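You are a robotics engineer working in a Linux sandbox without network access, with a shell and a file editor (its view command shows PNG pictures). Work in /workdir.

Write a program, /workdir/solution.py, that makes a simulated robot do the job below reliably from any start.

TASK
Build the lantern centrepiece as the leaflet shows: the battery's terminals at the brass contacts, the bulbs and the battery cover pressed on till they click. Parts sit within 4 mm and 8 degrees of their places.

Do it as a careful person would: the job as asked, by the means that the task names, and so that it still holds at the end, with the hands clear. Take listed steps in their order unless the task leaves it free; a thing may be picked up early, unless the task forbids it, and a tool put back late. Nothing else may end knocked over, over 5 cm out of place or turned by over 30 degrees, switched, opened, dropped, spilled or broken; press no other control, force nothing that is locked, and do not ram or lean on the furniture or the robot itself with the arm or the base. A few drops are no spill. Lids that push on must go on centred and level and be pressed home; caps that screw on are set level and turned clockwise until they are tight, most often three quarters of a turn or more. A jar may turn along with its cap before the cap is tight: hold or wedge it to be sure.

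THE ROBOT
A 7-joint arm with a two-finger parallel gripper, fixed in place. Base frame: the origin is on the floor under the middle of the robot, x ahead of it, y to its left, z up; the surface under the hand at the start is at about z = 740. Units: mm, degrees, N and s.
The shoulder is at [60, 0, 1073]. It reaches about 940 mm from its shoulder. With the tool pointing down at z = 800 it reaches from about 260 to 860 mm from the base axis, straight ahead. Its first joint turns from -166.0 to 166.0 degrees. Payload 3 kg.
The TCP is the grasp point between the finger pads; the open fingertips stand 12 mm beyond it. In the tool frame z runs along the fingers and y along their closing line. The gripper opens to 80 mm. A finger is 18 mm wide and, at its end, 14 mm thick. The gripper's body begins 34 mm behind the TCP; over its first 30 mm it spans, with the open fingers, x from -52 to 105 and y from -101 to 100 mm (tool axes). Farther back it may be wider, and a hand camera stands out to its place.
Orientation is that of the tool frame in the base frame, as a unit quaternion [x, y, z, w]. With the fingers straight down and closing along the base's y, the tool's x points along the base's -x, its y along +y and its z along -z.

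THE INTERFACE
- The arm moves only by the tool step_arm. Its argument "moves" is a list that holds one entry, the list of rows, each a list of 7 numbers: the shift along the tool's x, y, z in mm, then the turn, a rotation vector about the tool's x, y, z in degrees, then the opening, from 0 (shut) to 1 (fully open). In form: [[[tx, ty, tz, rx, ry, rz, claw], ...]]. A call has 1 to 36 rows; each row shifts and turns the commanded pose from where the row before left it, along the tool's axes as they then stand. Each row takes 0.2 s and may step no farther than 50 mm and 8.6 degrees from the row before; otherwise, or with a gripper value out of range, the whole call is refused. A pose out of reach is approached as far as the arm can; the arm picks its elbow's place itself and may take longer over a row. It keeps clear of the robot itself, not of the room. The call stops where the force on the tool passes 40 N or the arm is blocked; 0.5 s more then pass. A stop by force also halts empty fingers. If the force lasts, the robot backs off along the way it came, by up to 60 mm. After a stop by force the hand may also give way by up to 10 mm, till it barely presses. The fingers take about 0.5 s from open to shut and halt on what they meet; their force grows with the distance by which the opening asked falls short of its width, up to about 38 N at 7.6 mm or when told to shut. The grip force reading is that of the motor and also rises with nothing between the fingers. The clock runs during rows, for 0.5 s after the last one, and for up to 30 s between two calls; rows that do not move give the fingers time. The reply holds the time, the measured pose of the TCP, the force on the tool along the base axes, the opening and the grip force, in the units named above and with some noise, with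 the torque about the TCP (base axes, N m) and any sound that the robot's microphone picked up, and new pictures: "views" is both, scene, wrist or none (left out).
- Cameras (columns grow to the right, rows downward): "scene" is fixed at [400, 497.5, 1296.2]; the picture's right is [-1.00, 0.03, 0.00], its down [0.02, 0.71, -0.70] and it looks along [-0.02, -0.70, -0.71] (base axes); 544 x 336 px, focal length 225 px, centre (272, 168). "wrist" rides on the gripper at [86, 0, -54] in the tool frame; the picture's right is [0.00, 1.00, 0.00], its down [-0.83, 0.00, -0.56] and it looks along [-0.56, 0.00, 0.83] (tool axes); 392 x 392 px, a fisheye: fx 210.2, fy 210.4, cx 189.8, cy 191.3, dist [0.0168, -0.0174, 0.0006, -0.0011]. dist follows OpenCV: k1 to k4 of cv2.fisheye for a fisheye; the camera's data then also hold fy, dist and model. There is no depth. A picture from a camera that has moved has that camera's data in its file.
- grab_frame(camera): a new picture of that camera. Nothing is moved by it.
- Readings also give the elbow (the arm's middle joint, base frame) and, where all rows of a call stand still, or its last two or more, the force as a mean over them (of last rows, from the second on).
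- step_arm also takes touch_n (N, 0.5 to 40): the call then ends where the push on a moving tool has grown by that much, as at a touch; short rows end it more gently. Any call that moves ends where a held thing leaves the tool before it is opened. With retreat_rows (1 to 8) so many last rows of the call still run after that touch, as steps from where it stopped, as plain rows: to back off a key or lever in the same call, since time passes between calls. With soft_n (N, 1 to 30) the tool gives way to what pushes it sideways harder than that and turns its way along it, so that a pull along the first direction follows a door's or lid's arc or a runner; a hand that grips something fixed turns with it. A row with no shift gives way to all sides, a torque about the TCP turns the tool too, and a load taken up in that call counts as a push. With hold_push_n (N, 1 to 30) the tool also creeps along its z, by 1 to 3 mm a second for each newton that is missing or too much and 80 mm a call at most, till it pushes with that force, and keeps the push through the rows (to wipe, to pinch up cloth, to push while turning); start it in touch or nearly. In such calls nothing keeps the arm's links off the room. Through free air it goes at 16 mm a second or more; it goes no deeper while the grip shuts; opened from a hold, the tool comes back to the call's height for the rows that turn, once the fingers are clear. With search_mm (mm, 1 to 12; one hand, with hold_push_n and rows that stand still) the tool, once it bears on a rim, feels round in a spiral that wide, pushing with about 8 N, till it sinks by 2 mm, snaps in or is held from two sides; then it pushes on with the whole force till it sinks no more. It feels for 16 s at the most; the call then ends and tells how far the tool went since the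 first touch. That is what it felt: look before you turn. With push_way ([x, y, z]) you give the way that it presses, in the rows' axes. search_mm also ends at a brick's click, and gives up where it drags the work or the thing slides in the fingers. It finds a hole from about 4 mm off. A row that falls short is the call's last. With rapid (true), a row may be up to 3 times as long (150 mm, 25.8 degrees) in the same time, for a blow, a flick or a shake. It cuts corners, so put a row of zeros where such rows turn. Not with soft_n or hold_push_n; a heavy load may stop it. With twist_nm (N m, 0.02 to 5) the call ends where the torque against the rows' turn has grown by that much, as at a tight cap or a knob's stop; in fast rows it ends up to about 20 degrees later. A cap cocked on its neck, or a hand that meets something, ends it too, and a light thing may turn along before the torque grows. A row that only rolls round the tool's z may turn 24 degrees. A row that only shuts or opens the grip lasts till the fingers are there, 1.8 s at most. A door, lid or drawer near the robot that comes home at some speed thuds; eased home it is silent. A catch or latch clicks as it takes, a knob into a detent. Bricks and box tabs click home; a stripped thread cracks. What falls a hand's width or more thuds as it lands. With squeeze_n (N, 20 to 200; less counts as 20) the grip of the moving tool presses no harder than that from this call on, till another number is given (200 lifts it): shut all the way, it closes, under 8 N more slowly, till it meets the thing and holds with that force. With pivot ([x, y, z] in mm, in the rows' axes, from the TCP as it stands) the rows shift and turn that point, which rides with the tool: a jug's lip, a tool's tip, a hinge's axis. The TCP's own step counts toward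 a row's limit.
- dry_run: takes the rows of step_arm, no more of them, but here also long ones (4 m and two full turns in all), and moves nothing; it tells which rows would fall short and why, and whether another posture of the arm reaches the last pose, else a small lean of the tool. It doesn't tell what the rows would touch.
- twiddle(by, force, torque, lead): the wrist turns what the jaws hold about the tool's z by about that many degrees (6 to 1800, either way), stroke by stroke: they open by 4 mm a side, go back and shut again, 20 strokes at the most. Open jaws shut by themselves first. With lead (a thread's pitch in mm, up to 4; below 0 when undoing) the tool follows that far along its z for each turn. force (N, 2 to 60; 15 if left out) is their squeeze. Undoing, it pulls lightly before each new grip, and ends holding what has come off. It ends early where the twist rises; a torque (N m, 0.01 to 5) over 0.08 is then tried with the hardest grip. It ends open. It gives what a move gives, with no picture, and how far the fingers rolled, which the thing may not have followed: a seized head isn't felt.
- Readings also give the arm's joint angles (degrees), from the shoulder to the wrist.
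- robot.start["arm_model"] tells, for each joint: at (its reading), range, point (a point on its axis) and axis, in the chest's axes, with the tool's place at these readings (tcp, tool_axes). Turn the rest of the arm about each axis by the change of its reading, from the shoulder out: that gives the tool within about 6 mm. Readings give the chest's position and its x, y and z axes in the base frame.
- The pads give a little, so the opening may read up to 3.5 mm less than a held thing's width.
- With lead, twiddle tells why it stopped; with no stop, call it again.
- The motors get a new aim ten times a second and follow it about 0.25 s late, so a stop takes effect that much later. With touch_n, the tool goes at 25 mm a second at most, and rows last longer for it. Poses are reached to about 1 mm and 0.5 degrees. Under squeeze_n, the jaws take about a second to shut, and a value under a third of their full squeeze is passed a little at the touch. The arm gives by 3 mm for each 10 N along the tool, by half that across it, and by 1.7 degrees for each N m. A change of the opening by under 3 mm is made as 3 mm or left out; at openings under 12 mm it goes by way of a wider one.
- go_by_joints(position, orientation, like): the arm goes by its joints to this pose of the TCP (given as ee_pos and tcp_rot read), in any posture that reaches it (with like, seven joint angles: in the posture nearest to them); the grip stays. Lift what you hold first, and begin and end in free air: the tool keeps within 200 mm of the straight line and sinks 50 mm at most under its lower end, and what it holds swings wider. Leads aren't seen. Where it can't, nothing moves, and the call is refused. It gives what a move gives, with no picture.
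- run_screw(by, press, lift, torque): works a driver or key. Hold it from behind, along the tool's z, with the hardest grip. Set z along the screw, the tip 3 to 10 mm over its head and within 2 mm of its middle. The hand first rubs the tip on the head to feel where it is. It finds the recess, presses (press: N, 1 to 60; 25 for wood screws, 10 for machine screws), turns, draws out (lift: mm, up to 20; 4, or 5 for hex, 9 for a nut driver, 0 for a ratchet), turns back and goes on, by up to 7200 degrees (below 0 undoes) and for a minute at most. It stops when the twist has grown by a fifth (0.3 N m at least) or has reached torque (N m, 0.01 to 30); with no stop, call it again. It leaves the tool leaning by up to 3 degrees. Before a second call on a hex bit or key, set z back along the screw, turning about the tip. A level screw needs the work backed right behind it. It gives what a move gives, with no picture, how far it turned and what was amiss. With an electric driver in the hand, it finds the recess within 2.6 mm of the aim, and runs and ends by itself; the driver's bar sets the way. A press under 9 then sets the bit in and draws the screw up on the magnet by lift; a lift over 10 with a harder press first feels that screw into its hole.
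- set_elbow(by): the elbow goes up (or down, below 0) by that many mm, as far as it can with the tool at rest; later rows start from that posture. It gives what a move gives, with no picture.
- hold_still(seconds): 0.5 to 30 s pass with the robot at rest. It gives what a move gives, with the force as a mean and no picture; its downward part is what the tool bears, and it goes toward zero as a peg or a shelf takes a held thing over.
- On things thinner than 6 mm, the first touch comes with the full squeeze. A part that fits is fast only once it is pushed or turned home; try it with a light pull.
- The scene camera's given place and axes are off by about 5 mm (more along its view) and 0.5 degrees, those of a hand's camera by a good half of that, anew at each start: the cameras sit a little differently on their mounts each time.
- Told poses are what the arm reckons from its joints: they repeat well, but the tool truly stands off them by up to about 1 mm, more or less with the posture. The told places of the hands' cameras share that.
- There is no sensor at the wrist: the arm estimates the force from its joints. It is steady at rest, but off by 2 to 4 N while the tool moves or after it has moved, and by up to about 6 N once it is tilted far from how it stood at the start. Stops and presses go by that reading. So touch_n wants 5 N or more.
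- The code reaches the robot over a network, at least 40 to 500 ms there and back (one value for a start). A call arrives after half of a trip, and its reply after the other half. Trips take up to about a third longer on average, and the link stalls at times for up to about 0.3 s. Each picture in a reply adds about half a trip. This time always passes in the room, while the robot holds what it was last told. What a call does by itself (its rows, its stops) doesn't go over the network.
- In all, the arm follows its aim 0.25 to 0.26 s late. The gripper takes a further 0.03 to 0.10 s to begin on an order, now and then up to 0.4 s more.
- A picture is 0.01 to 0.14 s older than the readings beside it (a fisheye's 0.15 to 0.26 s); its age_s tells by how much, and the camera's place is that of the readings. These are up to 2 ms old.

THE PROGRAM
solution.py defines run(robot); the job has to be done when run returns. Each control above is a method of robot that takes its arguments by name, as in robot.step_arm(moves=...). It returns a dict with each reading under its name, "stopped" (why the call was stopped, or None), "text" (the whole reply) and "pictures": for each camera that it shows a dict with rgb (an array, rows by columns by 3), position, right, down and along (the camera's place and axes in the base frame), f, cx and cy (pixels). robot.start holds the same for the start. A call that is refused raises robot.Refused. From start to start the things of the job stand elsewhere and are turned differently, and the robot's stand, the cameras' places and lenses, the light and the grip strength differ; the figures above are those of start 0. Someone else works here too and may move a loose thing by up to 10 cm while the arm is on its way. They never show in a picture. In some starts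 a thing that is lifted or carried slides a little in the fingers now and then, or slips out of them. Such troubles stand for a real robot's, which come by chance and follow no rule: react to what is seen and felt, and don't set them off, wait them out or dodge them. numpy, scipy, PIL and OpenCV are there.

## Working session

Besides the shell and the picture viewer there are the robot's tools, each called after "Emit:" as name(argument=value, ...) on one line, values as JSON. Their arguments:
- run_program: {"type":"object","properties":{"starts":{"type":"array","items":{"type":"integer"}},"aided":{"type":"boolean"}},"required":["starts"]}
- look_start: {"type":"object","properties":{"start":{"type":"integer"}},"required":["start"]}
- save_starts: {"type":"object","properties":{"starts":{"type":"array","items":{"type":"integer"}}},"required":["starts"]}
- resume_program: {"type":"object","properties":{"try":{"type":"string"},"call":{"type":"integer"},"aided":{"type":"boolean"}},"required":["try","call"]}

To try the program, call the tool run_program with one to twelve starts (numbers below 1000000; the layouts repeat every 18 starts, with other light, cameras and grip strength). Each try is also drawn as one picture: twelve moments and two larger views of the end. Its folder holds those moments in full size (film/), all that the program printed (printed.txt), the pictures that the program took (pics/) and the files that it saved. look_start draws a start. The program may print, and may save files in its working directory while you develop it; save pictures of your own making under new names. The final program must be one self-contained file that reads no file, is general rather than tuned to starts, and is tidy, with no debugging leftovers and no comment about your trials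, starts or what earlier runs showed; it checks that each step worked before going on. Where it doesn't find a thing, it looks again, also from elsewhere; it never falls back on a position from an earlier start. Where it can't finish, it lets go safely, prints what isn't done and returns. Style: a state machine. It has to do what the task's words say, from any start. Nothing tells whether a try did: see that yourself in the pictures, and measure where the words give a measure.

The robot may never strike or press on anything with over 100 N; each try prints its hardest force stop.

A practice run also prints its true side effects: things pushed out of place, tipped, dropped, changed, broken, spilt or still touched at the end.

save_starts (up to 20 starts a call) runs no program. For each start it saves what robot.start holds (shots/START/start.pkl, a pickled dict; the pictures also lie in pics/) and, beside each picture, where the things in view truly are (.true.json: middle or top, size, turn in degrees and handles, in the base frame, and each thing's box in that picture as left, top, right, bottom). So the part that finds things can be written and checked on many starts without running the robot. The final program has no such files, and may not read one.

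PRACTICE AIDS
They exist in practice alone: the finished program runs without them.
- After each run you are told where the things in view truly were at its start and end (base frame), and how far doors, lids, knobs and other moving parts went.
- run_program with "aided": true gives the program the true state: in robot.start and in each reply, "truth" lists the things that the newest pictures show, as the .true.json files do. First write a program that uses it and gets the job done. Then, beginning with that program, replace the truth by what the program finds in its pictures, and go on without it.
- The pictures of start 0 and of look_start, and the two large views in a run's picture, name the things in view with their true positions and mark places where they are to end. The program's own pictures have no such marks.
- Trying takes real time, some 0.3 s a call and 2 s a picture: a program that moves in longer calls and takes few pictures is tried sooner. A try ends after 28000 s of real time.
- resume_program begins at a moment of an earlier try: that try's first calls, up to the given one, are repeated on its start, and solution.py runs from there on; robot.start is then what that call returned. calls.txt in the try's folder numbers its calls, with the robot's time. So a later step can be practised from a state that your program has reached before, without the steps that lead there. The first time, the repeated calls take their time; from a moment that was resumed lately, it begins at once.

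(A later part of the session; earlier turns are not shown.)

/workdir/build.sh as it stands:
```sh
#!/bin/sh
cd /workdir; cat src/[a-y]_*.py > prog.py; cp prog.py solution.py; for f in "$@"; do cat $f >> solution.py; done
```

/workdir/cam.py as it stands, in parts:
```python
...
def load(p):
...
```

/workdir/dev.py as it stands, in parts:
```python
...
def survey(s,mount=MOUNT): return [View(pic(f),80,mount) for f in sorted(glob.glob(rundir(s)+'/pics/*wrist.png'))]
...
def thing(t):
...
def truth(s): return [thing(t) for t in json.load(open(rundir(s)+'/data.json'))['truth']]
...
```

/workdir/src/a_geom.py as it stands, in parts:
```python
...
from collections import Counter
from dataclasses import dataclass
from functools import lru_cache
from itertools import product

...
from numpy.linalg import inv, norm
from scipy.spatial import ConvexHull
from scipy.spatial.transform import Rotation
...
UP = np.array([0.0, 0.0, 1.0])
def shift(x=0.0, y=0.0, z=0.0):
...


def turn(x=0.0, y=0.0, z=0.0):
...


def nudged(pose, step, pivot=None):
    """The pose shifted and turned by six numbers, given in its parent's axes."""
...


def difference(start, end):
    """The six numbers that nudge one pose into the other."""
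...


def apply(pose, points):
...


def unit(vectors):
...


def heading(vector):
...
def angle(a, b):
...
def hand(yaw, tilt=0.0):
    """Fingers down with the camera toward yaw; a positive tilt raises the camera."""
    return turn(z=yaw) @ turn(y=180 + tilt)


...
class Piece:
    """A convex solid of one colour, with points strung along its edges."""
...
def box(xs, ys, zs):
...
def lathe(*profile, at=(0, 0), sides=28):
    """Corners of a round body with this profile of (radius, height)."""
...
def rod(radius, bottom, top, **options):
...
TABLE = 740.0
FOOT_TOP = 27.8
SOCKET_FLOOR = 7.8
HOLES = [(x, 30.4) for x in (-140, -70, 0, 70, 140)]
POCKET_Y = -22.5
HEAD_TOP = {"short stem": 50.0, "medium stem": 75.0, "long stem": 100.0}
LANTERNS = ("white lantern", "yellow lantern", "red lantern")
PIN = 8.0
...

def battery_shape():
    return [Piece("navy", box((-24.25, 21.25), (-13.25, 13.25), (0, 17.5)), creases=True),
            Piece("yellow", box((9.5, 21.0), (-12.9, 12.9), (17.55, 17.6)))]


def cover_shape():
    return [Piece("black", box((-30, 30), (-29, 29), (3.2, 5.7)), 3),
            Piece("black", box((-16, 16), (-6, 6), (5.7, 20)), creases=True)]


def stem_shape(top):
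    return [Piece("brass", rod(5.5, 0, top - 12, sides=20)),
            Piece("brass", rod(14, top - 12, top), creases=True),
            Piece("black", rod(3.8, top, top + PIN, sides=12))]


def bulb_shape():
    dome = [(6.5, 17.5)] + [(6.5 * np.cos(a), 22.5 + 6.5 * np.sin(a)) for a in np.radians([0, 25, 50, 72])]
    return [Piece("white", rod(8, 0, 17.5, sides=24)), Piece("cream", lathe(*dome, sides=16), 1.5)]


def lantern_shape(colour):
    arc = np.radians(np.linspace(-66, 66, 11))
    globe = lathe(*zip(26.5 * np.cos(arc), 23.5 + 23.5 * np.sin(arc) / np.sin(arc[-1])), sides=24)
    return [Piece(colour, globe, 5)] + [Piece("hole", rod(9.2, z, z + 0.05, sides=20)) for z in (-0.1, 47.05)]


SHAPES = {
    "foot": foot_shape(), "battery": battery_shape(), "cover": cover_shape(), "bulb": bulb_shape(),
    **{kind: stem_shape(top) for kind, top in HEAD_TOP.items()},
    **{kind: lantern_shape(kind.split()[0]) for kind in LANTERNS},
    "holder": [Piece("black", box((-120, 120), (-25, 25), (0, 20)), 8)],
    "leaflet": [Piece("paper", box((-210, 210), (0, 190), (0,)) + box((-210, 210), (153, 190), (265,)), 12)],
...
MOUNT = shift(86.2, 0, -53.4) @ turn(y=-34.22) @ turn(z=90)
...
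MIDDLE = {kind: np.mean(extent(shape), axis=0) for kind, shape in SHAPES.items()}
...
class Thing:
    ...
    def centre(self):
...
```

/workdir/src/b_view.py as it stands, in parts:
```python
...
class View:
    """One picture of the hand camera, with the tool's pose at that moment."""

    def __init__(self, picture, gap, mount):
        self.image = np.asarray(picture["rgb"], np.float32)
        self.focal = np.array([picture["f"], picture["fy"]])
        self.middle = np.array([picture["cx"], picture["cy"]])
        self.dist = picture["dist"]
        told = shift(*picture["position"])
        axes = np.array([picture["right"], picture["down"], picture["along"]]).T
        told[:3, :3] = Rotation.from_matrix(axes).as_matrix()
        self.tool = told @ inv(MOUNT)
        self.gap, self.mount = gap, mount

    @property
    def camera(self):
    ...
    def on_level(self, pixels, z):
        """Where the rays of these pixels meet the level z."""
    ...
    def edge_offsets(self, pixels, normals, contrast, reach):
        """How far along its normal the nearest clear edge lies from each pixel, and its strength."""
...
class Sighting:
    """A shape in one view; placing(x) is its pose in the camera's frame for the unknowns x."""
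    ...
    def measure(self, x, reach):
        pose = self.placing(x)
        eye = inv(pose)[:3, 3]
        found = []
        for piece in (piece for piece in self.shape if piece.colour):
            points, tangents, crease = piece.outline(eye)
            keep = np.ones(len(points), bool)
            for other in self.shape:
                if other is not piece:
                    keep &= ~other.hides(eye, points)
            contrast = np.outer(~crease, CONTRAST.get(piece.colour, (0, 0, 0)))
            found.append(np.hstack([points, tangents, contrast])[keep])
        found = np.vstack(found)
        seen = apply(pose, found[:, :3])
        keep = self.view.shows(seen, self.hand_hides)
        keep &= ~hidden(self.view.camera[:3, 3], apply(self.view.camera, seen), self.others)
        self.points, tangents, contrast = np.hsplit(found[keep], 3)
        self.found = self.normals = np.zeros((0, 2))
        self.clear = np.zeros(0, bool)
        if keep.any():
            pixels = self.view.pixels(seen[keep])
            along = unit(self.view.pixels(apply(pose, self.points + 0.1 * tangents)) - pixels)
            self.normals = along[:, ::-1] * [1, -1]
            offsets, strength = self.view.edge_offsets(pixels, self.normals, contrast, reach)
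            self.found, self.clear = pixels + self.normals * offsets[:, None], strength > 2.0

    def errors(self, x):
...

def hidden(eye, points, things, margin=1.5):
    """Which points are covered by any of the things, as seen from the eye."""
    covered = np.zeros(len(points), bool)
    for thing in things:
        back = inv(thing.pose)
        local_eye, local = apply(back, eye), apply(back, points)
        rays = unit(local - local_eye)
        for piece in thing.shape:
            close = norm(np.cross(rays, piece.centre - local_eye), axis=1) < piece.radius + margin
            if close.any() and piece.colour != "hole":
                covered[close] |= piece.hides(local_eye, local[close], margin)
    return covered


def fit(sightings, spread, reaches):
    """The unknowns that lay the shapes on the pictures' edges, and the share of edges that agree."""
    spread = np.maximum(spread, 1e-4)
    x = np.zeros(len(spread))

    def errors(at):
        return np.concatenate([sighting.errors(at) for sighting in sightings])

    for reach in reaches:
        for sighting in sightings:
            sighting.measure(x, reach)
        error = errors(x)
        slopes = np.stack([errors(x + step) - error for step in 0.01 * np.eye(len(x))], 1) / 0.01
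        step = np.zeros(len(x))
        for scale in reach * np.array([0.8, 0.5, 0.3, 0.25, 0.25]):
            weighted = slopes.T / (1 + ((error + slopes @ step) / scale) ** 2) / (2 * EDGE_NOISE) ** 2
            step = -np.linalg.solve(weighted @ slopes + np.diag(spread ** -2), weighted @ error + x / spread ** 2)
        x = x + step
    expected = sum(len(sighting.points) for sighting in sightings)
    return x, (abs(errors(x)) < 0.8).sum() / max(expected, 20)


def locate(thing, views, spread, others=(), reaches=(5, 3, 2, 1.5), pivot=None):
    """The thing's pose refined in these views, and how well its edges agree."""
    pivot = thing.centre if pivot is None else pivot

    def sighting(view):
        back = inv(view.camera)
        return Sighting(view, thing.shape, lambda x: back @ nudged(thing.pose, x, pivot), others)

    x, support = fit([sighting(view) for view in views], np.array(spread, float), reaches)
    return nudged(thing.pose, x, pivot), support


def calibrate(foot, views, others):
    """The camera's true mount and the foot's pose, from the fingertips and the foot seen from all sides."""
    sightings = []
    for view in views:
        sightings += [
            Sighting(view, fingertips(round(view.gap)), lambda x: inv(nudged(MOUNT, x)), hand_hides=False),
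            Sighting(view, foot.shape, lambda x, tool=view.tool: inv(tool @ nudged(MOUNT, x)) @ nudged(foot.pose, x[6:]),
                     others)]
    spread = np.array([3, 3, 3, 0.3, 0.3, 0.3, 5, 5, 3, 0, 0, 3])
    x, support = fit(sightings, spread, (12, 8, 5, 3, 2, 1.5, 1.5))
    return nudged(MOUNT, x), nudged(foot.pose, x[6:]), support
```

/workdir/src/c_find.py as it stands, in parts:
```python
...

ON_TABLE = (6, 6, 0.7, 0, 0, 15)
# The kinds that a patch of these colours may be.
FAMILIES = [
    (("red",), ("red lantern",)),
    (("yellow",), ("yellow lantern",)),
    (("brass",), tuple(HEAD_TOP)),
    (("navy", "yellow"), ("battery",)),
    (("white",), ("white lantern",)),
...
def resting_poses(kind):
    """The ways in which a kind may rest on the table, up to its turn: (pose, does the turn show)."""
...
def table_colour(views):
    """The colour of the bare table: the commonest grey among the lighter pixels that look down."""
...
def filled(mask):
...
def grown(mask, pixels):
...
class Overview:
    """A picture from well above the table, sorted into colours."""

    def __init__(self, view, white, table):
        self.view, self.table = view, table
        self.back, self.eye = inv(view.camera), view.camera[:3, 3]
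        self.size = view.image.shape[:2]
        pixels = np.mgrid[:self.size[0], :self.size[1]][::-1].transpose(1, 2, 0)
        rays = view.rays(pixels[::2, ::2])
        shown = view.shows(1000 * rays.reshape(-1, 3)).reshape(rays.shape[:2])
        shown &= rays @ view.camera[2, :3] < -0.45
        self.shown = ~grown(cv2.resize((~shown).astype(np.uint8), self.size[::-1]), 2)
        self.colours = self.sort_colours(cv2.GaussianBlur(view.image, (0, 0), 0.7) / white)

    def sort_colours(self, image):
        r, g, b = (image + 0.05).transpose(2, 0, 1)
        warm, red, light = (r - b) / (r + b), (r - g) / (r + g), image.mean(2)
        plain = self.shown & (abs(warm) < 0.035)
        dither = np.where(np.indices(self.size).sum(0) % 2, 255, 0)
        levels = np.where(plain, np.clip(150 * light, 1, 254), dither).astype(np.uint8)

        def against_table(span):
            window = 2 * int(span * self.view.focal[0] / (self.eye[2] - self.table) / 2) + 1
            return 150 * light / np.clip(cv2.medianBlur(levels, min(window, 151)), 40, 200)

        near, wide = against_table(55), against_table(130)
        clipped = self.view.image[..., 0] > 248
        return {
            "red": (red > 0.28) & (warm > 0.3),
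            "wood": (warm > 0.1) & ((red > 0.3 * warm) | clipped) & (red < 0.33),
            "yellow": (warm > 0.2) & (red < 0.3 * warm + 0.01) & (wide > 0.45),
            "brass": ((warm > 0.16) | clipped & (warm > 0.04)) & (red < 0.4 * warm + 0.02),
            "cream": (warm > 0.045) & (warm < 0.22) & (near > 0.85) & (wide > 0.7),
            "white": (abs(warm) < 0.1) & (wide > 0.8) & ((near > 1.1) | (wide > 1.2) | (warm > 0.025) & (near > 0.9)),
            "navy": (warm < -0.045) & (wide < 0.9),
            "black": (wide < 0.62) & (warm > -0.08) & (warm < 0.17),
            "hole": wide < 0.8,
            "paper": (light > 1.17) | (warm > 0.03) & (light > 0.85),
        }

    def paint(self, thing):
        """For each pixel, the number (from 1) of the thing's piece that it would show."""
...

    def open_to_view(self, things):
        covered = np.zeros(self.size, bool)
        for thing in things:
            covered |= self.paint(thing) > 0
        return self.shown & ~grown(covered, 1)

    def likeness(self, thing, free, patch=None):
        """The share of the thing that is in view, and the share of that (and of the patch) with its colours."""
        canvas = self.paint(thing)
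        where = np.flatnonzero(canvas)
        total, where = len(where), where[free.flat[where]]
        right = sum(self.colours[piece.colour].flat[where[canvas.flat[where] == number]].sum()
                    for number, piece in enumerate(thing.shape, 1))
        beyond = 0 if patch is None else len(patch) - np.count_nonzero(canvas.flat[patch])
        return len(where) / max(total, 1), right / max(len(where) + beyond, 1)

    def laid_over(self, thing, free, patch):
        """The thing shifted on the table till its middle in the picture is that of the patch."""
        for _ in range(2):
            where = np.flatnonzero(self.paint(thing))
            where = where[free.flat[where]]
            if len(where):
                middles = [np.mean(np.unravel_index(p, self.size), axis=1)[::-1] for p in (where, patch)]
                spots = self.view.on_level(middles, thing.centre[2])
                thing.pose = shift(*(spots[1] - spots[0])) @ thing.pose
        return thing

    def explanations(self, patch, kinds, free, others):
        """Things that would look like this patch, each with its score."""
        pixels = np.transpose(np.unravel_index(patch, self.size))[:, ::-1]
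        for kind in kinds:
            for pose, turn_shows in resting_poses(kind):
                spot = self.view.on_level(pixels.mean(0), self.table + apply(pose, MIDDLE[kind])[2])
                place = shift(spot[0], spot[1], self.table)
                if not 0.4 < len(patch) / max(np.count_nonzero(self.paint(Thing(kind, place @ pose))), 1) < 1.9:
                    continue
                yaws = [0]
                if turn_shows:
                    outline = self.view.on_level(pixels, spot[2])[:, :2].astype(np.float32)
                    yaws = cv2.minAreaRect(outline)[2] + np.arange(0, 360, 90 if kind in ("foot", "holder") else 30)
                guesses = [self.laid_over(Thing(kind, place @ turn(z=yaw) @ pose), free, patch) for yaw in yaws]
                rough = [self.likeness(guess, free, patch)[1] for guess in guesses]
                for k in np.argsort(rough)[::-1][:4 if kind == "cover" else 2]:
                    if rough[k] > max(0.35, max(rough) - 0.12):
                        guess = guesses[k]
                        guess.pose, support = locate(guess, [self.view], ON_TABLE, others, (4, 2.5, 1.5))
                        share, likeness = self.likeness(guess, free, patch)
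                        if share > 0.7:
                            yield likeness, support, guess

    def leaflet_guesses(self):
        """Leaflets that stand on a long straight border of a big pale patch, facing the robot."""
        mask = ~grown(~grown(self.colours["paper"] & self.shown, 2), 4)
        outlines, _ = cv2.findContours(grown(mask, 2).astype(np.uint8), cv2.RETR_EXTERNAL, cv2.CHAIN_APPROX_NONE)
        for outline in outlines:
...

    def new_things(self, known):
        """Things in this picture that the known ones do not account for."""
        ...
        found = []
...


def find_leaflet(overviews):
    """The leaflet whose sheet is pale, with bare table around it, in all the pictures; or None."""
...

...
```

```bash
cd /workdir && python3 - <<'E'
import json
print({t['name']:t['size'] for t in json.load(open('runs/008_start18/data.json'))['truth']})
p='src/a_geom.py'; s=open(p).read()
a=s.index('def battery_shape'); b=s.index('SHAPES = {')
s=s[:a]+'''def battery_shape():
    return [Piece("navy", box((-23.3, 20.5), (-12.55, 12.55), (0.3, 16)), creases=True),
            Piece("yellow", box((8.5, 20.8), (-12.8, 12.8), (16.05, 16.1)))]


def cover_shape():
    return [Piece("black", box((-29.8, 29.8), (-28.8, 28.8), (2.8, 5.8)), 3),
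            Piece("black", box((-15.6, 15.6), (-6.5, 6.5), (5.8, 19.7)), creases=True)]


def stem_shape(top):
    return [Piece("brass", rod(5.75, 0.3, top - 11.6, sides=20)),
            Piece("brass", rod(13.75, top - 11.6, top - 0.6), creases=True),
            Piece("black", rod(3.8, top - 0.6, top + PIN - 0.3, sides=12))]


def bulb_shape():
    dome = [(5.7, 16.2)] + [(5.7 * np.cos(a), 23 + 5.4 * np.sin(a)) for a in np.radians([0, 25, 50, 72])]
    return [Piece("white", rod(7.6, 0.6, 16.2, sides=24)), Piece("cream", lathe(*dome, sides=16), 1.5)]


def lantern_shape(colour):
    arc = np.radians(np.linspace(-66, 66, 11))
    globe = lathe(*zip(27 * np.cos(arc), 23.5 + 23.3 * np.sin(arc) / np.sin(arc[-1])), sides=24)
    return [Piece(colour, globe, 5)] + [Piece("hole", rod(8.8, z, z + 0.05, sides=20), 2) for z in (0.1, 46.85)]


'''+s[b:]
open(p,'w').write(s)

p='src/b_view.py'; s=open(p).read()
s=s.replace('''        self.clear = np.zeros(0, bool)
''','''        self.strength = np.zeros(0)
''').replace('''            offsets, strength = self.view.edge_offsets(pixels, self.normals, contrast, reach)
            self.found, self.clear = pixels + self.normals * offsets[:, None], strength > 2.0
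''','''            offsets, self.strength = self.view.edge_offsets(pixels, self.normals, contrast, reach)
            self.found = pixels + self.normals * offsets[:, None]
        self.clear = self.strength > 2.0
''').replace('''

def hidden(''','''
    def support(self, x):
        """The share of the shape's visible edges that the picture shows in their places."""
        self.measure(x, 3)
        agreement = np.exp(-self.errors(x) ** 2) * np.minimum(self.strength[self.clear] / 6, 1)
        return agreement.sum() / max(len(self.points), 20)


def hidden(''').replace('''    expected = sum(len(sighting.points) for sighting in sightings)
    return x, (abs(errors(x)) < 0.8).sum() / max(expected, 20)
''','''    return x, np.array([sighting.support(x) for sighting in sightings])
''').replace("and the share of edges that agree.","and the support in each sighting.").replace("and how well its edges agree.","and its support in each.")
s=s.replace("nudged(foot.pose, x[6:]), support","nudged(foot.pose, x[6:]), np.median(support[1::2])")
open(p,'w').write(s)

p='src/c_find.py'; s=open(p).read()
a=s.index('    def likeness('); b=s.index('    def laid_over(')
s=s[:a]+'''    def sees(self, thing, others=()):
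        """Whether nearly all of the thing is in the picture, near enough and not covered."""
        corners = apply(thing.pose, np.vstack([piece.corners[::3 if len(piece.corners) > 8 else 1]
                                               for piece in thing.shape]))
        columns, rows = self.view.pixels(apply(self.back, corners)).round().astype(int).T
        inside = self.shown[np.clip(rows, 0, self.size[0] - 1), np.clip(columns, 0, self.size[1] - 1)]
        if inside.mean() < 0.85 or norm(thing.centre - self.eye) > 520:
            return False
        return (inside & ~hidden(self.eye, corners + 2 * UP, others, 0)).mean() > 0.8

    def likeness(self, thing, free):
        """How well the colours inside the thing's outline are its own, and those around it are not."""
        canvas = self.paint(thing)
        inside = np.flatnonzero((canvas > 0) & free)
        around = np.flatnonzero(grown(canvas, 3) & ~grown(canvas, 1) & free)
        if not len(inside) or not len(around):
            return 0.0
        own = [self.colours[piece.colour] for piece in thing.shape]
        right = sum(mask.flat[inside[canvas.flat[inside] == number]].sum() for number, mask in enumerate(own, 1))
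        return right / len(inside) * (1 - own[0].flat[around].mean())

'''+s[b:]
a=s.index('    def explanations('); b=s.index('    def leaflet_guesses(')
s=s[:a]+'''    def explanations(self, patch, kinds, free):
        """Things that would look like this patch of pixels."""
        pixels = np.transpose(np.unravel_index(patch, self.size))[:, ::-1]
        for kind in kinds:
            for pose, turn_shows in resting_poses(kind):
                spot = self.view.on_level(pixels.mean(0), self.table + apply(pose, MIDDLE[kind])[2])
                place = shift(spot[0], spot[1], self.table)
                if not 0.45 < len(patch) / max(np.count_nonzero(self.paint(Thing(kind, place @ pose))), 1) < 1.9:
                    continue
                yaws = [0]
                if turn_shows:
                    outline = self.view.on_level(pixels, spot[2])[:, :2].astype(np.float32)
                    yaws = cv2.minAreaRect(outline)[2] + np.arange(0, 360, 90 if kind in ("foot", "holder") else 30)
                guesses = [self.laid_over(Thing(kind, place @ turn(z=yaw) @ pose), free, patch) for yaw in yaws]
                rough = [self.likeness(guess, free) for guess in guesses]
                for k in np.argsort(rough)[::-1][:4 if kind == "cover" else 2]:
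                    if rough[k] > max(0.25, max(rough) - 0.1):
                        yield guesses[k]

'''+s[b:]
a=s.index('    def new_things('); b=s.index('def find_leaflet(')
s=s[:a]+'''    def guesses(self, known, wanted):
        """Things of the wanted kinds that may explain what the known ones leave over in this picture."""
        free = self.open_to_view(known)
        for colours, kinds in FAMILIES:
            mask = np.any([self.colours[colour] for colour in colours], axis=0) & free
            mask = filled(~grown(~grown(mask, 1), 1)) & free
            _, labels, stats, _ = cv2.connectedComponentsWithStats(mask.astype(np.uint8))
            for label in 1 + np.flatnonzero(stats[1:, cv2.CC_STAT_AREA] > 25):
                patch = labels == label
                rim = grown(patch, 5) & ~grown(patch, 2) & free
                if rim.any() and self.colours["table"][rim].mean() > 0.4:
                    yield from self.explanations(np.flatnonzero(patch), [k for k in kinds if k in wanted], free)


def alike(a, b, distance=5):
    """Whether two guesses are the same thing in the same pose."""
    axis = 0 if a.kind in ("foot", "holder", "battery", "cover") else 2
    askew = angle(a.pose[:3, axis], b.pose[:3, axis])
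    if a.kind in ("holder", "cover") + LANTERNS:
        askew = min(askew, 180 - askew)
    return a.kind == b.kind and norm(a.centre - b.centre) < distance and askew < 20


def overlap(a, b):
    """Whether two things would stand inside each other."""
    def reaches_into(one, other):
        points = apply(inv(other.pose) @ one.pose, [piece.centre for piece in one.shape])
        return any(((points @ piece.planes[:, :3].T + piece.planes[:, 3]).max(1) < 3).any() for piece in other.shape)
    return reaches_into(a, b) or reaches_into(b, a)


def trust(thing, overviews, others):
    """Refines the thing's pose in the pictures that show it, and tells how well two or more bear it out."""
    overviews = [overview for overview in overviews if overview.sees(thing, others)]
    overviews = sorted(overviews, key=lambda overview: norm(overview.eye - thing.centre))[:4]
    if len(overviews) < 2 or np.median([o.likeness(thing, o.shown) for o in overviews]) < 0.12:
        return 0.0
    thing.pose, support = locate(thing, [o.view for o in overviews], ON_TABLE, others, (4, 2.5, 1.5))
    scores = support * [o.likeness(thing, o.shown) for o in overviews]
    return np.sort(scores)[-3:].prod() ** (1 / min(len(scores), 3))


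def find_things(overviews, known, wanted):
    """As many of the wanted things (a count for each kind) as the pictures show, the surest first."""
    found, wanted = [], Counter(wanted)
    for _ in range(2):
        guesses = []
        for overview in overviews:
            for guess in overview.guesses(known + found, +wanted):
                if not any(alike(guess, other, 3) for other in guesses):
                    guesses.append(guess)
        scores = [trust(guess, overviews, known + found) for guess in guesses]
        for k in np.argsort(scores)[::-1]:
            guess = guesses[k]; guess.score = scores[k]
            if scores[k] > 0.05 and wanted[guess.kind] > 0 and not any(overlap(guess, t) for t in known + found):
                found.append(guess)
                wanted[guess.kind] -= 1
        if not +wanted:
            break
    return found


'''+s[b:]
s=s.replace('''            "hole": wide < 0.8,''','''            "hole": wide < 0.8,
            "table": plain & (light > 0.45) & (near > 0.8) & (near < 1.15),''')
s=s.replace('''"navy": (warm < -0.045) & (wide < 0.9),''','''"navy": filled(~grown(~grown((warm < -0.035) & (wide < 0.95), 2), 2)),''')
open(p,'w').write(s)
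E
./build.sh; cat > t7.py <<'E'
from dev import *
from multiprocessing import Pool
C=pickle.load(open('v/cal.pkl','rb'))
WANT={'foot':1,'holder':1,'battery':1,'cover':1,'bulb':5,'short stem':2,'medium stem':2,'long stem':1,'white lantern':2,'yellow lantern':2,'red lantern':1}
def one(s):
    V=survey(s,C[s] if CAL else MOUNT); T=truth(s); w=table_colour(V[1:7]); OV=[Overview(v,w,739.3) for v in V[:N]]; L=find_leaflet(OV[1:13]); 
    t0=time.time(); F=find_things(OV,[L],{k:n+EXTRA for k,n in WANT.items()}); dt=time.time()-t0; out=[]; good=[]
    for t in F:
        m=[u for u in T if alike(t,u,7)]
        if m: good.append((t.kind,t.score,norm((m[0].centre-t.centre)[:2])))
        else: out.append('%s%s %.2f %s'%('?' if sum(u.kind==t.kind for u in T)<WANT[t.kind] else 'X ',t.kind,t.score,t.centre.round()[:3]))
    out+=['MISS %s %s'%(u.kind,u.centre.round()) for u in T if u.kind!='leaflet' and not any(alike(t,u,7) for t in F)]
    print(s,'%.0fs'%dt,len(F),out,flush=True); return good
CAL,N,EXTRA=[int(a) for a in sys.argv[1:4]]
if __name__=='__main__':
    R=sum(Pool(2).map(one,range(18,36),1),[])
    for k in WANT: print(k,np.percentile([r[1] for r in R if r[0]==k],[0,10,50]),np.percentile([r[2] for r in R if r[0]==k],[50,100]))
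E
export OMP_NUM_THREADS=1 OPENBLAS_NUM_THREADS=1; time python3 t7.py 1 17 1
```

```text
{'oak centrepiece foot': [340.0, 115.0, 28.0], 'short stem': [28.0, 28.0, 58.0], 'small white lantern': [53.0, 53.0, 47.0], 'medium stem': [28.0, 28.0, 83.0], 'small yellow lantern': [53.0, 53.0, 47.0], 'long stem': [28.0, 28.0, 108.0], 'small red lantern': [53.0, 53.0, 47.0], 'block battery': [48.0, 26.0, 17.0], 'battery cover': [60.0, 58.0, 20.0], 'lantern bulb': [16.0, 16.0, 29.0], 'leaflet': [420.0, 193.0, 265.0], 'stem holder': [240.0, 50.0, 20.0]}
19 21s 23 ['?holder 0.75 [720. 360. 748.]', '?bulb 0.54 [598. 414. 747.]', 'X short stem 0.21 [720.  -8. 770.]', 'X medium stem 0.14 [ 903. -161.  780.]', 'X long stem 0.11 [661. 414. 791.]', '?bulb 0.08 [671.  84. 747.]']
18 21s 25 ['X short stem 0.19 [557. 135. 771.]', 'X holder 0.17 [644. 622. 748.]', 'X long stem 0.14 [540. 116. 790.]', 'X medium stem 0.14 [822. 296. 783.]', 'X bulb 0.09 [721. 110. 746.]', 'X cover 0.09 [ 190. -280.  746.]']
21 22s 26 ['?holder 0.82 [820. 461. 748.]', 'X short stem 0.28 [862. 193. 752.]', 'X long stem 0.14 [746. 244. 793.]', 'X medium stem 0.12 [604. 559. 778.]', 'X cover 0.11 [290. 176. 747.]', 'X bulb 0.07 [ 235. -193.  753.]', '?holder 0.06 [ 269. -330.  749.]', 'X foot 0.05 [253. 396. 754.]']
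20 23s 24 ['?holder 0.83 [721. 462. 748.]', '?holder 0.32 [197.  79. 749.]', 'X short stem 0.17 [522. 262. 750.]', 'X medium stem 0.15 [524. 624. 784.]', 'X long stem 0.10 [724. 300. 750.]', 'X bulb 0.09 [780. 183. 748.]']
22 19s 25 ['?holder 0.76 [720. 411. 749.]', 'X medium stem 0.18 [660. 349. 750.]', 'X short stem 0.15 [670. 397. 767.]', 'X long stem 0.13 [662. 377. 793.]', 'X bulb 0.11 [  14. -428.  748.]', 'X cover 0.10 [ 189. -502.  746.]', '?holder 0.09 [186. 390. 749.]']
23 19s 24 ['?holder 0.74 [718. 462. 749.]', '?cover 0.72 [730. 105. 750.]', 'X short stem 0.29 [757. 297. 751.]', 'X medium stem 0.15 [729. 283. 780.]', 'X bulb 0.12 [768. 105. 747.]', 'X long stem 0.11 [617. 536. 792.]', 'X long stem 0.09 [557. 439. 793.]', '?holder 0.06 [187. 391. 749.]', 'MISS long stem [799. 506. 794.]']
24 17s 23 ['?holder 0.88 [721. 461. 749.]', 'X short stem 0.20 [564. 587. 752.]', 'X medium stem 0.18 [542. 566. 779.]', 'X long stem 0.14 [607. 581. 791.]', 'X bulb 0.06 [763. 371. 748.]']
25 19s 25 ['?bulb 0.54 [713. 491. 748.]', 'X medium stem 0.18 [482. 316. 782.]', 'X holder 0.17 [243. 347. 748.]', 'X short stem 0.16 [745.  57. 751.]', 'X long stem 0.14 [637. 296. 789.]', '?bulb 0.07 [ 810. -254.  748.]', 'X white lantern 0.06 [239. 216. 767.]']
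26 14s 24 ['X short stem 0.15 [637. 401. 752.]', 'X short stem 0.14 [574. 510. 768.]', 'X medium stem 0.14 [510. -17. 782.]', 'X long stem 0.13 [646. 543. 791.]', 'X bulb 0.12 [794. 214. 748.]', 'X cover 0.09 [193. 373. 748.]', 'MISS short stem [687. 377. 769.]']
27 16s 26 ['?holder 0.79 [771. 359. 748.]', 'X short stem 0.22 [666. 105. 750.]', 'X medium stem 0.18 [656. 450. 783.]', 'X long stem 0.12 [761. 168. 791.]', '?holder 0.11 [ 236. -322.  749.]', 'X cover 0.09 [243. 165. 748.]', 'X white lantern 0.06 [256. -87. 763.]', 'X bulb 0.08 [ 200. -294.  747.]']
28 15s 23 ['?holder 0.80 [771. 412. 748.]', 'X medium stem 0.15 [688. 456. 782.]', 'X short stem 0.15 [567. 377. 768.]', 'X bulb 0.13 [ 769. -244.  747.]', 'X long stem 0.13 [705. 506. 751.]']
29 14s 24 ['X medium stem 0.18 [470. 537. 783.]', 'X short stem 0.17 [805. 296. 769.]', 'X holder 0.15 [193. 388. 749.]', 'X long stem 0.09 [492. 565. 751.]', 'X bulb 0.08 [808. 204. 748.]']
30 16s 25 ['?holder 0.77 [720. 360. 748.]', 'X long stem 0.15 [575. 288. 790.]', 'X short stem 0.15 [588. 548. 768.]', 'X medium stem 0.14 [871. 367. 781.]', '?holder 0.13 [191. 393. 749.]', 'X bulb 0.07 [762. 123. 747.]', 'X white lantern 0.06 [748. 280. 767.]']
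31 17s 23 ['X short stem 0.21 [712. 344. 767.]', 'X long stem 0.19 [745. 360. 749.]', 'X medium stem 0.19 [639. 505. 780.]', 'X cover 0.06 [ 528. -456.  747.]']
32 14s 25 ['?cover 0.72 [ 558. -347.  750.]', '?holder 0.67 [ 813. -218.  750.]', '?bulb 0.54 [725. -61. 748.]', '?holder 0.24 [194. -85. 750.]', 'X short stem 0.17 [ 735. -318.  768.]', 'X long stem 0.17 [ 717. -307.  791.]', 'X medium stem 0.11 [ 765. -124.  779.]', '?cover 0.10 [  39. -235.  748.]', '?bulb 0.07 [556. 386. 745.]']
33 15s 26 ['X short stem 0.19 [507. 257. 750.]', 'X medium stem 0.18 [504. 226. 778.]', 'X holder 0.17 [247.  60. 750.]', 'X long stem 0.15 [432. 332. 790.]', 'X bulb 0.09 [851.  25. 746.]', 'X white lantern 0.06 [302.  57. 762.]', 'X cover 0.06 [242. 215. 747.]']
34 17s 25 ['?holder 0.69 [768. 512. 749.]', 'X short stem 0.25 [727. 356. 751.]', 'X bulb 0.17 [604. 565. 753.]', 'X medium stem 0.15 [701. 339. 779.]', 'X long stem 0.13 [809. 408. 792.]', 'X bulb 0.07 [789. 363. 753.]', '?holder 0.06 [231. 640. 749.]', 'X cover 0.06 [242. 154. 747.]', 'MISS bulb [607. 569. 748.]']
35 17s 22 ['?holder 0.84 [720. 460. 748.]', '?cover 0.72 [739. 259. 749.]', '?bulb 0.50 [660. 593. 748.]', 'X short stem 0.19 [671. 386. 749.]', 'X medium stem 0.17 [546. 487. 781.]', 'X long stem 0.10 [836. 432. 793.]']
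foot [0.82 0.85 0.9 ] [0.5  1.25]
holder [0.72 0.73 0.79] [0.81 0.94]
battery [0.4  0.58 0.64] [0.92 1.83]
cover [0.48 0.64 0.69] [0.94 1.78]
bulb [0.2  0.41 0.6 ] [1.09 3.13]
short stem [0.39 0.47 0.56] [0.86 2.86]
medium stem [0.46 0.51 0.56] [0.81 2.63]
long stem [0.52 0.54 0.59] [1.01 3.05]
white lantern [0.45 0.67 0.79] [0.95 2.39]
yellow lantern [0.5  0.75 0.89] [1.05 2.8 ]
red lantern [0.54 0.62 0.82] [0.9  1.96]
real	2m49.173s
user	5m30.123s
sys	0m1.269s
```

```bash
cd /workdir && python3 - <<'E'
p='src/a_geom.py'; s=open(p).read()
s=s.replace("Fingers down with the camera toward yaw; a positive tilt raises the camera.","Fingers down and the camera looking toward yaw; a positive tilt raises the camera.")
s=s.replace("from dataclasses import dataclass\n","from dataclasses import dataclass\nfrom enum import Enum, auto\n")
open(p,'w').write(s)
p='src/c_find.py'; s=open(p).read()
s=s.replace("guess = guesses[k]; guess.score = scores[k]","guess = guesses[k]").replace("scores[k] > 0.05 and","scores[k] > TRUSTED and")
s=s.replace("ON_TABLE = (6, 6, 0.7, 0, 0, 15)\n","ON_TABLE = (6, 6, 0.7, 0, 0, 15)\nTRUSTED = 0.31\n")
s=s.replace('''            "hole": wide < 0.8,''','''            "hole": wide < 0.8,
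            "light": light > 0.75,''')
s=s.replace('''    def __init__(self, view, white, table):
        self.view, self.table = view, table''','''    def __init__(self, view, white, table):
        self.view, self.table = view, table''')
s=s.replace('''        self.colours = self.sort_colours(''','''        if view.held:
            self.shown &= ~grown(self.paint(view.held), 6)
        self.colours = self.sort_colours(''')
s=s.replace('''    def open_to_view(''','''    def shows_table_at(self, spot):
        column, row = self.view.pixels(apply(self.back, [*spot[:2], self.table])).round().astype(int)
        near = np.s_[max(row - 15, 0):max(row + 15, 0), max(column - 15, 0):max(column + 15, 0)]
        return (self.shown[near] & self.colours["light"][near]).sum() > 400

    def open_to_view(''')
open(p,'w').write(s)
p='src/b_view.py'; s=open(p).read()
s=s.replace("def __init__(self, picture, gap, mount):","def __init__(self, picture, gap, mount, held=None):")
s=s.replace("        self.gap, self.mount = gap, mount\n","        self.gap, self.mount = gap, mount\n        self.held = held and Thing(held.kind, self.tool @ held.pose)\n")
s=s.replace('"""One picture of the hand camera, with the tool\'s pose at that moment."""','"""One picture of the hand camera, with the poses of the tool and of what it held."""')
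s=s.replace('''        return Sighting(view, thing.shape, lambda x: back @ nudged(thing.pose, x, pivot), others)
''','''        return Sighting(view, thing.shape, lambda x: back @ nudged(thing.pose, x, pivot),
                        [*others, view.held] if view.held else others)
''')
s=s.replace('''def calibrate(''','''def locate_in_hand(held, views, spread, reaches=(3, 2, 1.5)):
    """Like locate, for a thing whose pose is given in the tool's frame."""
    def sighting(view):
        back = inv(view.mount)
        return Sighting(view, held.shape, lambda x: back @ nudged(held.pose, x, np.zeros(3)))

    x, support = fit([sighting(view) for view in views], np.array(spread, float), reaches)
    return nudged(held.pose, x, np.zeros(3)), support.mean()


def calibrate(''')
s=s.replace("[3, 3, 3, 0.3, 0.3, 0.3, 5, 5, 3, 0, 0, 3]","[3, 3, 3, 0.3, 0.3, 0.3, 5, 5, 2, 0, 0, 3]")
open(p,'w').write(s)
E
cat > src/d_arm.py <<'E'
# ---------------------------------------------------------------- the arm

class Trouble(Exception):
    """A move did not go as planned."""


class Kinematics:
    """The arm's joints and the tool's pose, for many poses at once."""

    def __init__(self, start):
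        model = start["arm_model"]
        chest = shift(*start["chest position"])
        chest[:3, :3] = np.transpose(start["chest axes"])
        self.rest = np.array(model["at"])
        self.low, self.high = np.transpose(model["range"])
        self.points = apply(chest, model["point"])
        self.axes = unit(np.array(model["axis"]) @ chest[:3, :3].T)
        tool = shift(*model["tcp"])
        tool[:3, :3] = Rotation.from_matrix(np.transpose(model["tool_axes"])).as_matrix()
        self.tool = chest @ tool
        self.shoulder = self.points[0]

    def forward(self, joints):
        """The tool's poses, and a point on each joint's axis and that axis."""
        chain, points, axes = np.tile(np.eye(4), (len(joints), 1, 1)), [], []
        for point, axis, change in zip(self.points, self.axes, np.radians(joints - self.rest).T):
            points.append(chain[:, :3, :3] @ point + chain[:, :3, 3])
            axes.append(chain[:, :3, :3] @ axis)
            cross = np.cross(np.eye(3), axis)
            change = change[:, None, None]
            chain[:, :3, :3] = chain[:, :3, :3] @ (
                np.eye(3) + np.sin(change) * cross + (1 - np.cos(change)) * (cross @ cross))
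            chain[:, :3, 3] = points[-1] - chain[:, :3, :3] @ point
        return chain @ self.tool, np.stack(points, 1), np.stack(axes, 1)

    def inverse(self, tools, like=None):
        """Joints for these poses with the elbow up, and which of the poses they reach with room to spare."""
        if like is None:
            bearing = heading((tools[:, :3, 3] - self.shoulder).T)
            joints = np.tile([0, 25, 0, 115, 0, 40, 0.0], (len(tools), 1))
            joints[:, 0] = bearing
            joints[:, 6] = (bearing + 90 - heading(tools[:, :3, 1].T) + 225) % 360 - 225
        else:
            joints = np.broadcast_to(like, (len(tools), 7)).astype(float)
        for round_ in range(40):
            reached, points, axes = self.forward(joints)
            spin = Rotation.from_matrix(tools[:, :3, :3] @ reached[:, :3, :3].transpose(0, 2, 1)).as_rotvec()
            error = np.hstack([(tools - reached)[:, :3, 3] / 300, spin])[..., None]
            slopes = np.dstack([np.cross(axes, reached[:, None, :3, 3] - points) / 300, axes])
            ease = 0.5 * (np.maximum(self.low + 20 - joints, 0) - np.maximum(joints - self.high + 20, 0))
            ease[:, 2] -= 0.15 * joints[:, 2]
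            ease = np.radians(ease)[..., None] * (round_ < 30)
            across = slopes.transpose(0, 2, 1)
            step = (ease + slopes @ np.linalg.solve(across @ slopes + 1e-3 * np.eye(6), error - across @ ease))[..., 0]
            step *= 0.3 / np.maximum(abs(step).max(1, keepdims=True), 0.3)
            joints = np.clip(joints + np.degrees(step), self.low + 6, self.high - 6)
        return joints, (norm(error[..., 0], axis=1) < 0.002) & (joints[:, 3] > 42)

    def around_shoulder(self, bearing, radius, z):
        return shift(*self.shoulder[:2], z) @ turn(z=bearing) @ shift(radius)

    def polar(self, point):
        offset = (point[:2] - self.shoulder[:2])
        return heading(offset), norm(offset)


class Arm:
    """The robot's controls in terms of poses."""

    def __init__(self, robot):
        self.robot = robot
        self.opening, self.clicks = 1.0, 0
        self.read(robot.start)

    def read(self, reply):
        self.pose = shift(*reply["ee_pos"])
        self.pose[:3, :3] = Rotation.from_quat(reply["tcp_rot"]).as_matrix()
        self.joints, self.gap = np.array(reply["joint angles"]), reply["finger_gap"]
        self.force = np.array(reply["wrist_force"])
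        self.stopped = reply.get("stopped")
        sounds = [line for line in reply.get("text", "").splitlines() if line.startswith("heard")]
        self.clicks += any("snap" in line or "click" in line for line in sounds)

    def step(self, rows, **options):
        rows = [[float(value) for value in row] + [self.opening] for row in rows]
        for first in range(0, len(rows), 36):
            self.read(self.robot.step_arm(moves=[rows[first:first + 36]], views="none", **options))
            if self.stopped:
                break

    def slide(self, goal, pace=25, **options):
        """Moves the tool straight to the goal, by `pace` mm a row; tells whether nothing stopped it."""
        way = goal[:3, 3] - self.pose[:3, 3]
        spin = difference(np.eye(4), inv(self.pose) @ goal)[3:]
        count = max(1, int(np.ceil(max(norm(way) / pace, norm(spin) / 6))))
        self.step([[*(way @ (self.pose @ turn(*spin * k / count))[:3, :3] / count), *spin / count]
                   for k in range(count)], **options)
        return not self.stopped

    def swing(self, goal, joints):
        """Goes to the goal by the joints, into this posture."""
        try:
            self.read(self.robot.go_by_joints(position=goal[:3, 3].tolist(), like=joints.tolist(),
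                                              orientation=Rotation.from_matrix(goal[:3, :3]).as_quat().tolist()))
        except self.robot.Refused as refusal:
            raise Trouble(f"a move was refused: {refusal}") from refusal

    def jaws(self, gap, **options):
        self.opening = float(np.clip(gap / 80, 0, 1))
        self.step(np.zeros((2, 6)), **options)

    def picture(self):
        self.read(self.robot.hold_still(seconds=0.5))
        return self.robot.grab_frame(camera="wrist")["pictures"]["wrist"]


E
cat > src/e_plan.py <<'E'
# ---------------------------------------------------------------- grips and free space

GATE = 105
TIP_CORNERS = np.array(box((-9, 9), (0,), (-6, 12)), float)


def tip_depth(tool, up=UP):
    """How far the fingertips reach below the TCP."""
    return -(TIP_CORNERS @ tool[:3, :3].T @ up).min()


@dataclass
class Grip:
    """The tool's pose in a thing's frame, the width held, and how much it is disliked."""
    pose: np.ndarray
    width: float
    cost: float
    for_fitting: bool = True


def box_grips(floor, sides):
    """Grips on a flat thing from above, with the fingertips `floor` over its underside."""
    for (yaw, width, cost), half_turn, tilt in product(sides, (0, 180), (0, -10, 10, -20, 20, -30, 30, 40)):
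        tool = hand(yaw + half_turn, tilt)
        yield Grip(shift(z=floor + tip_depth(tool)) @ tool, width, cost + abs(tilt) / 5)


def round_grips(thing, table):
    """Grips across the axis of a stem, bulb or lantern, standing or lying."""
    def height(tool):
        if thing.kind == "bulb":
            return 1.8 + tip_depth(tool)
        return HEAD_TOP[thing.kind] - 5 if thing.kind in HEAD_TOP else 23.5

    width = 15.5 if thing.kind == "bulb" else 27 if thing.kind in HEAD_TOP else 51
    if thing.pose[2, 2] > 0.8:
        for yaw, tilt in product(range(0, 360, 15), (0, 15, -15, 30, -30, -40, -50, -60, 45)):
            tool = hand(yaw, tilt)
            yield Grip(shift(z=height(tool)) @ tool, width, abs(tilt) / 6)
        return
    upward = heading(thing.pose[2, :3])
    for half_turn, tilt in product((0, 180), (-45, -38, -53, -62, -75, -90, -110, -125, 60, 68, 78, 90, 110, 135)):
        tool = hand(upward + half_turn, tilt)
        tool = thing.pose @ shift(z=height(tool)) @ tool
        if tool[2, 2] < -0.4:
            tool[2, 3] = max(tool[2, 3], table + 1.6 + tip_depth(tool))
            yield Grip(inv(thing.pose) @ tool, width, abs(tilt + 45) / 6 if tilt < 0 else tilt / 12, abs(tilt) < 95)
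    if thing.kind == "bulb":
        for half_turn, tilt in product((90, -90), (0, -15, -28, 15, 30, 45)):
            tool = shift(*thing.centre) @ hand(heading(thing.pose[:3, 2]) + half_turn, tilt)
            tool[2, 3] = table + 1.6 + tip_depth(tool)
            yield Grip(inv(thing.pose) @ tool, 28, 6 + abs(tilt) / 10, False)


def grips(thing, table):
    if thing.kind == "battery":
        return list(box_grips(8.5, [(0, 26, 0), (90, 47, 3)]))
    if thing.kind == "cover":
        return list(box_grips(7.8, [(0, 13.5, 0), (90, 31.5, 3)]))
    return list(round_grips(thing, table))


@lru_cache(maxsize=None)
def skin(kind):
    """Points spread over the surface of a kind."""
    spacing = {"leaflet": 14, "foot": 9, "holder": 9}.get(kind, 5)
    points = []
    for piece in SHAPES[kind]:
        for triangle in piece.corners[ConvexHull(piece.corners).simplices]:
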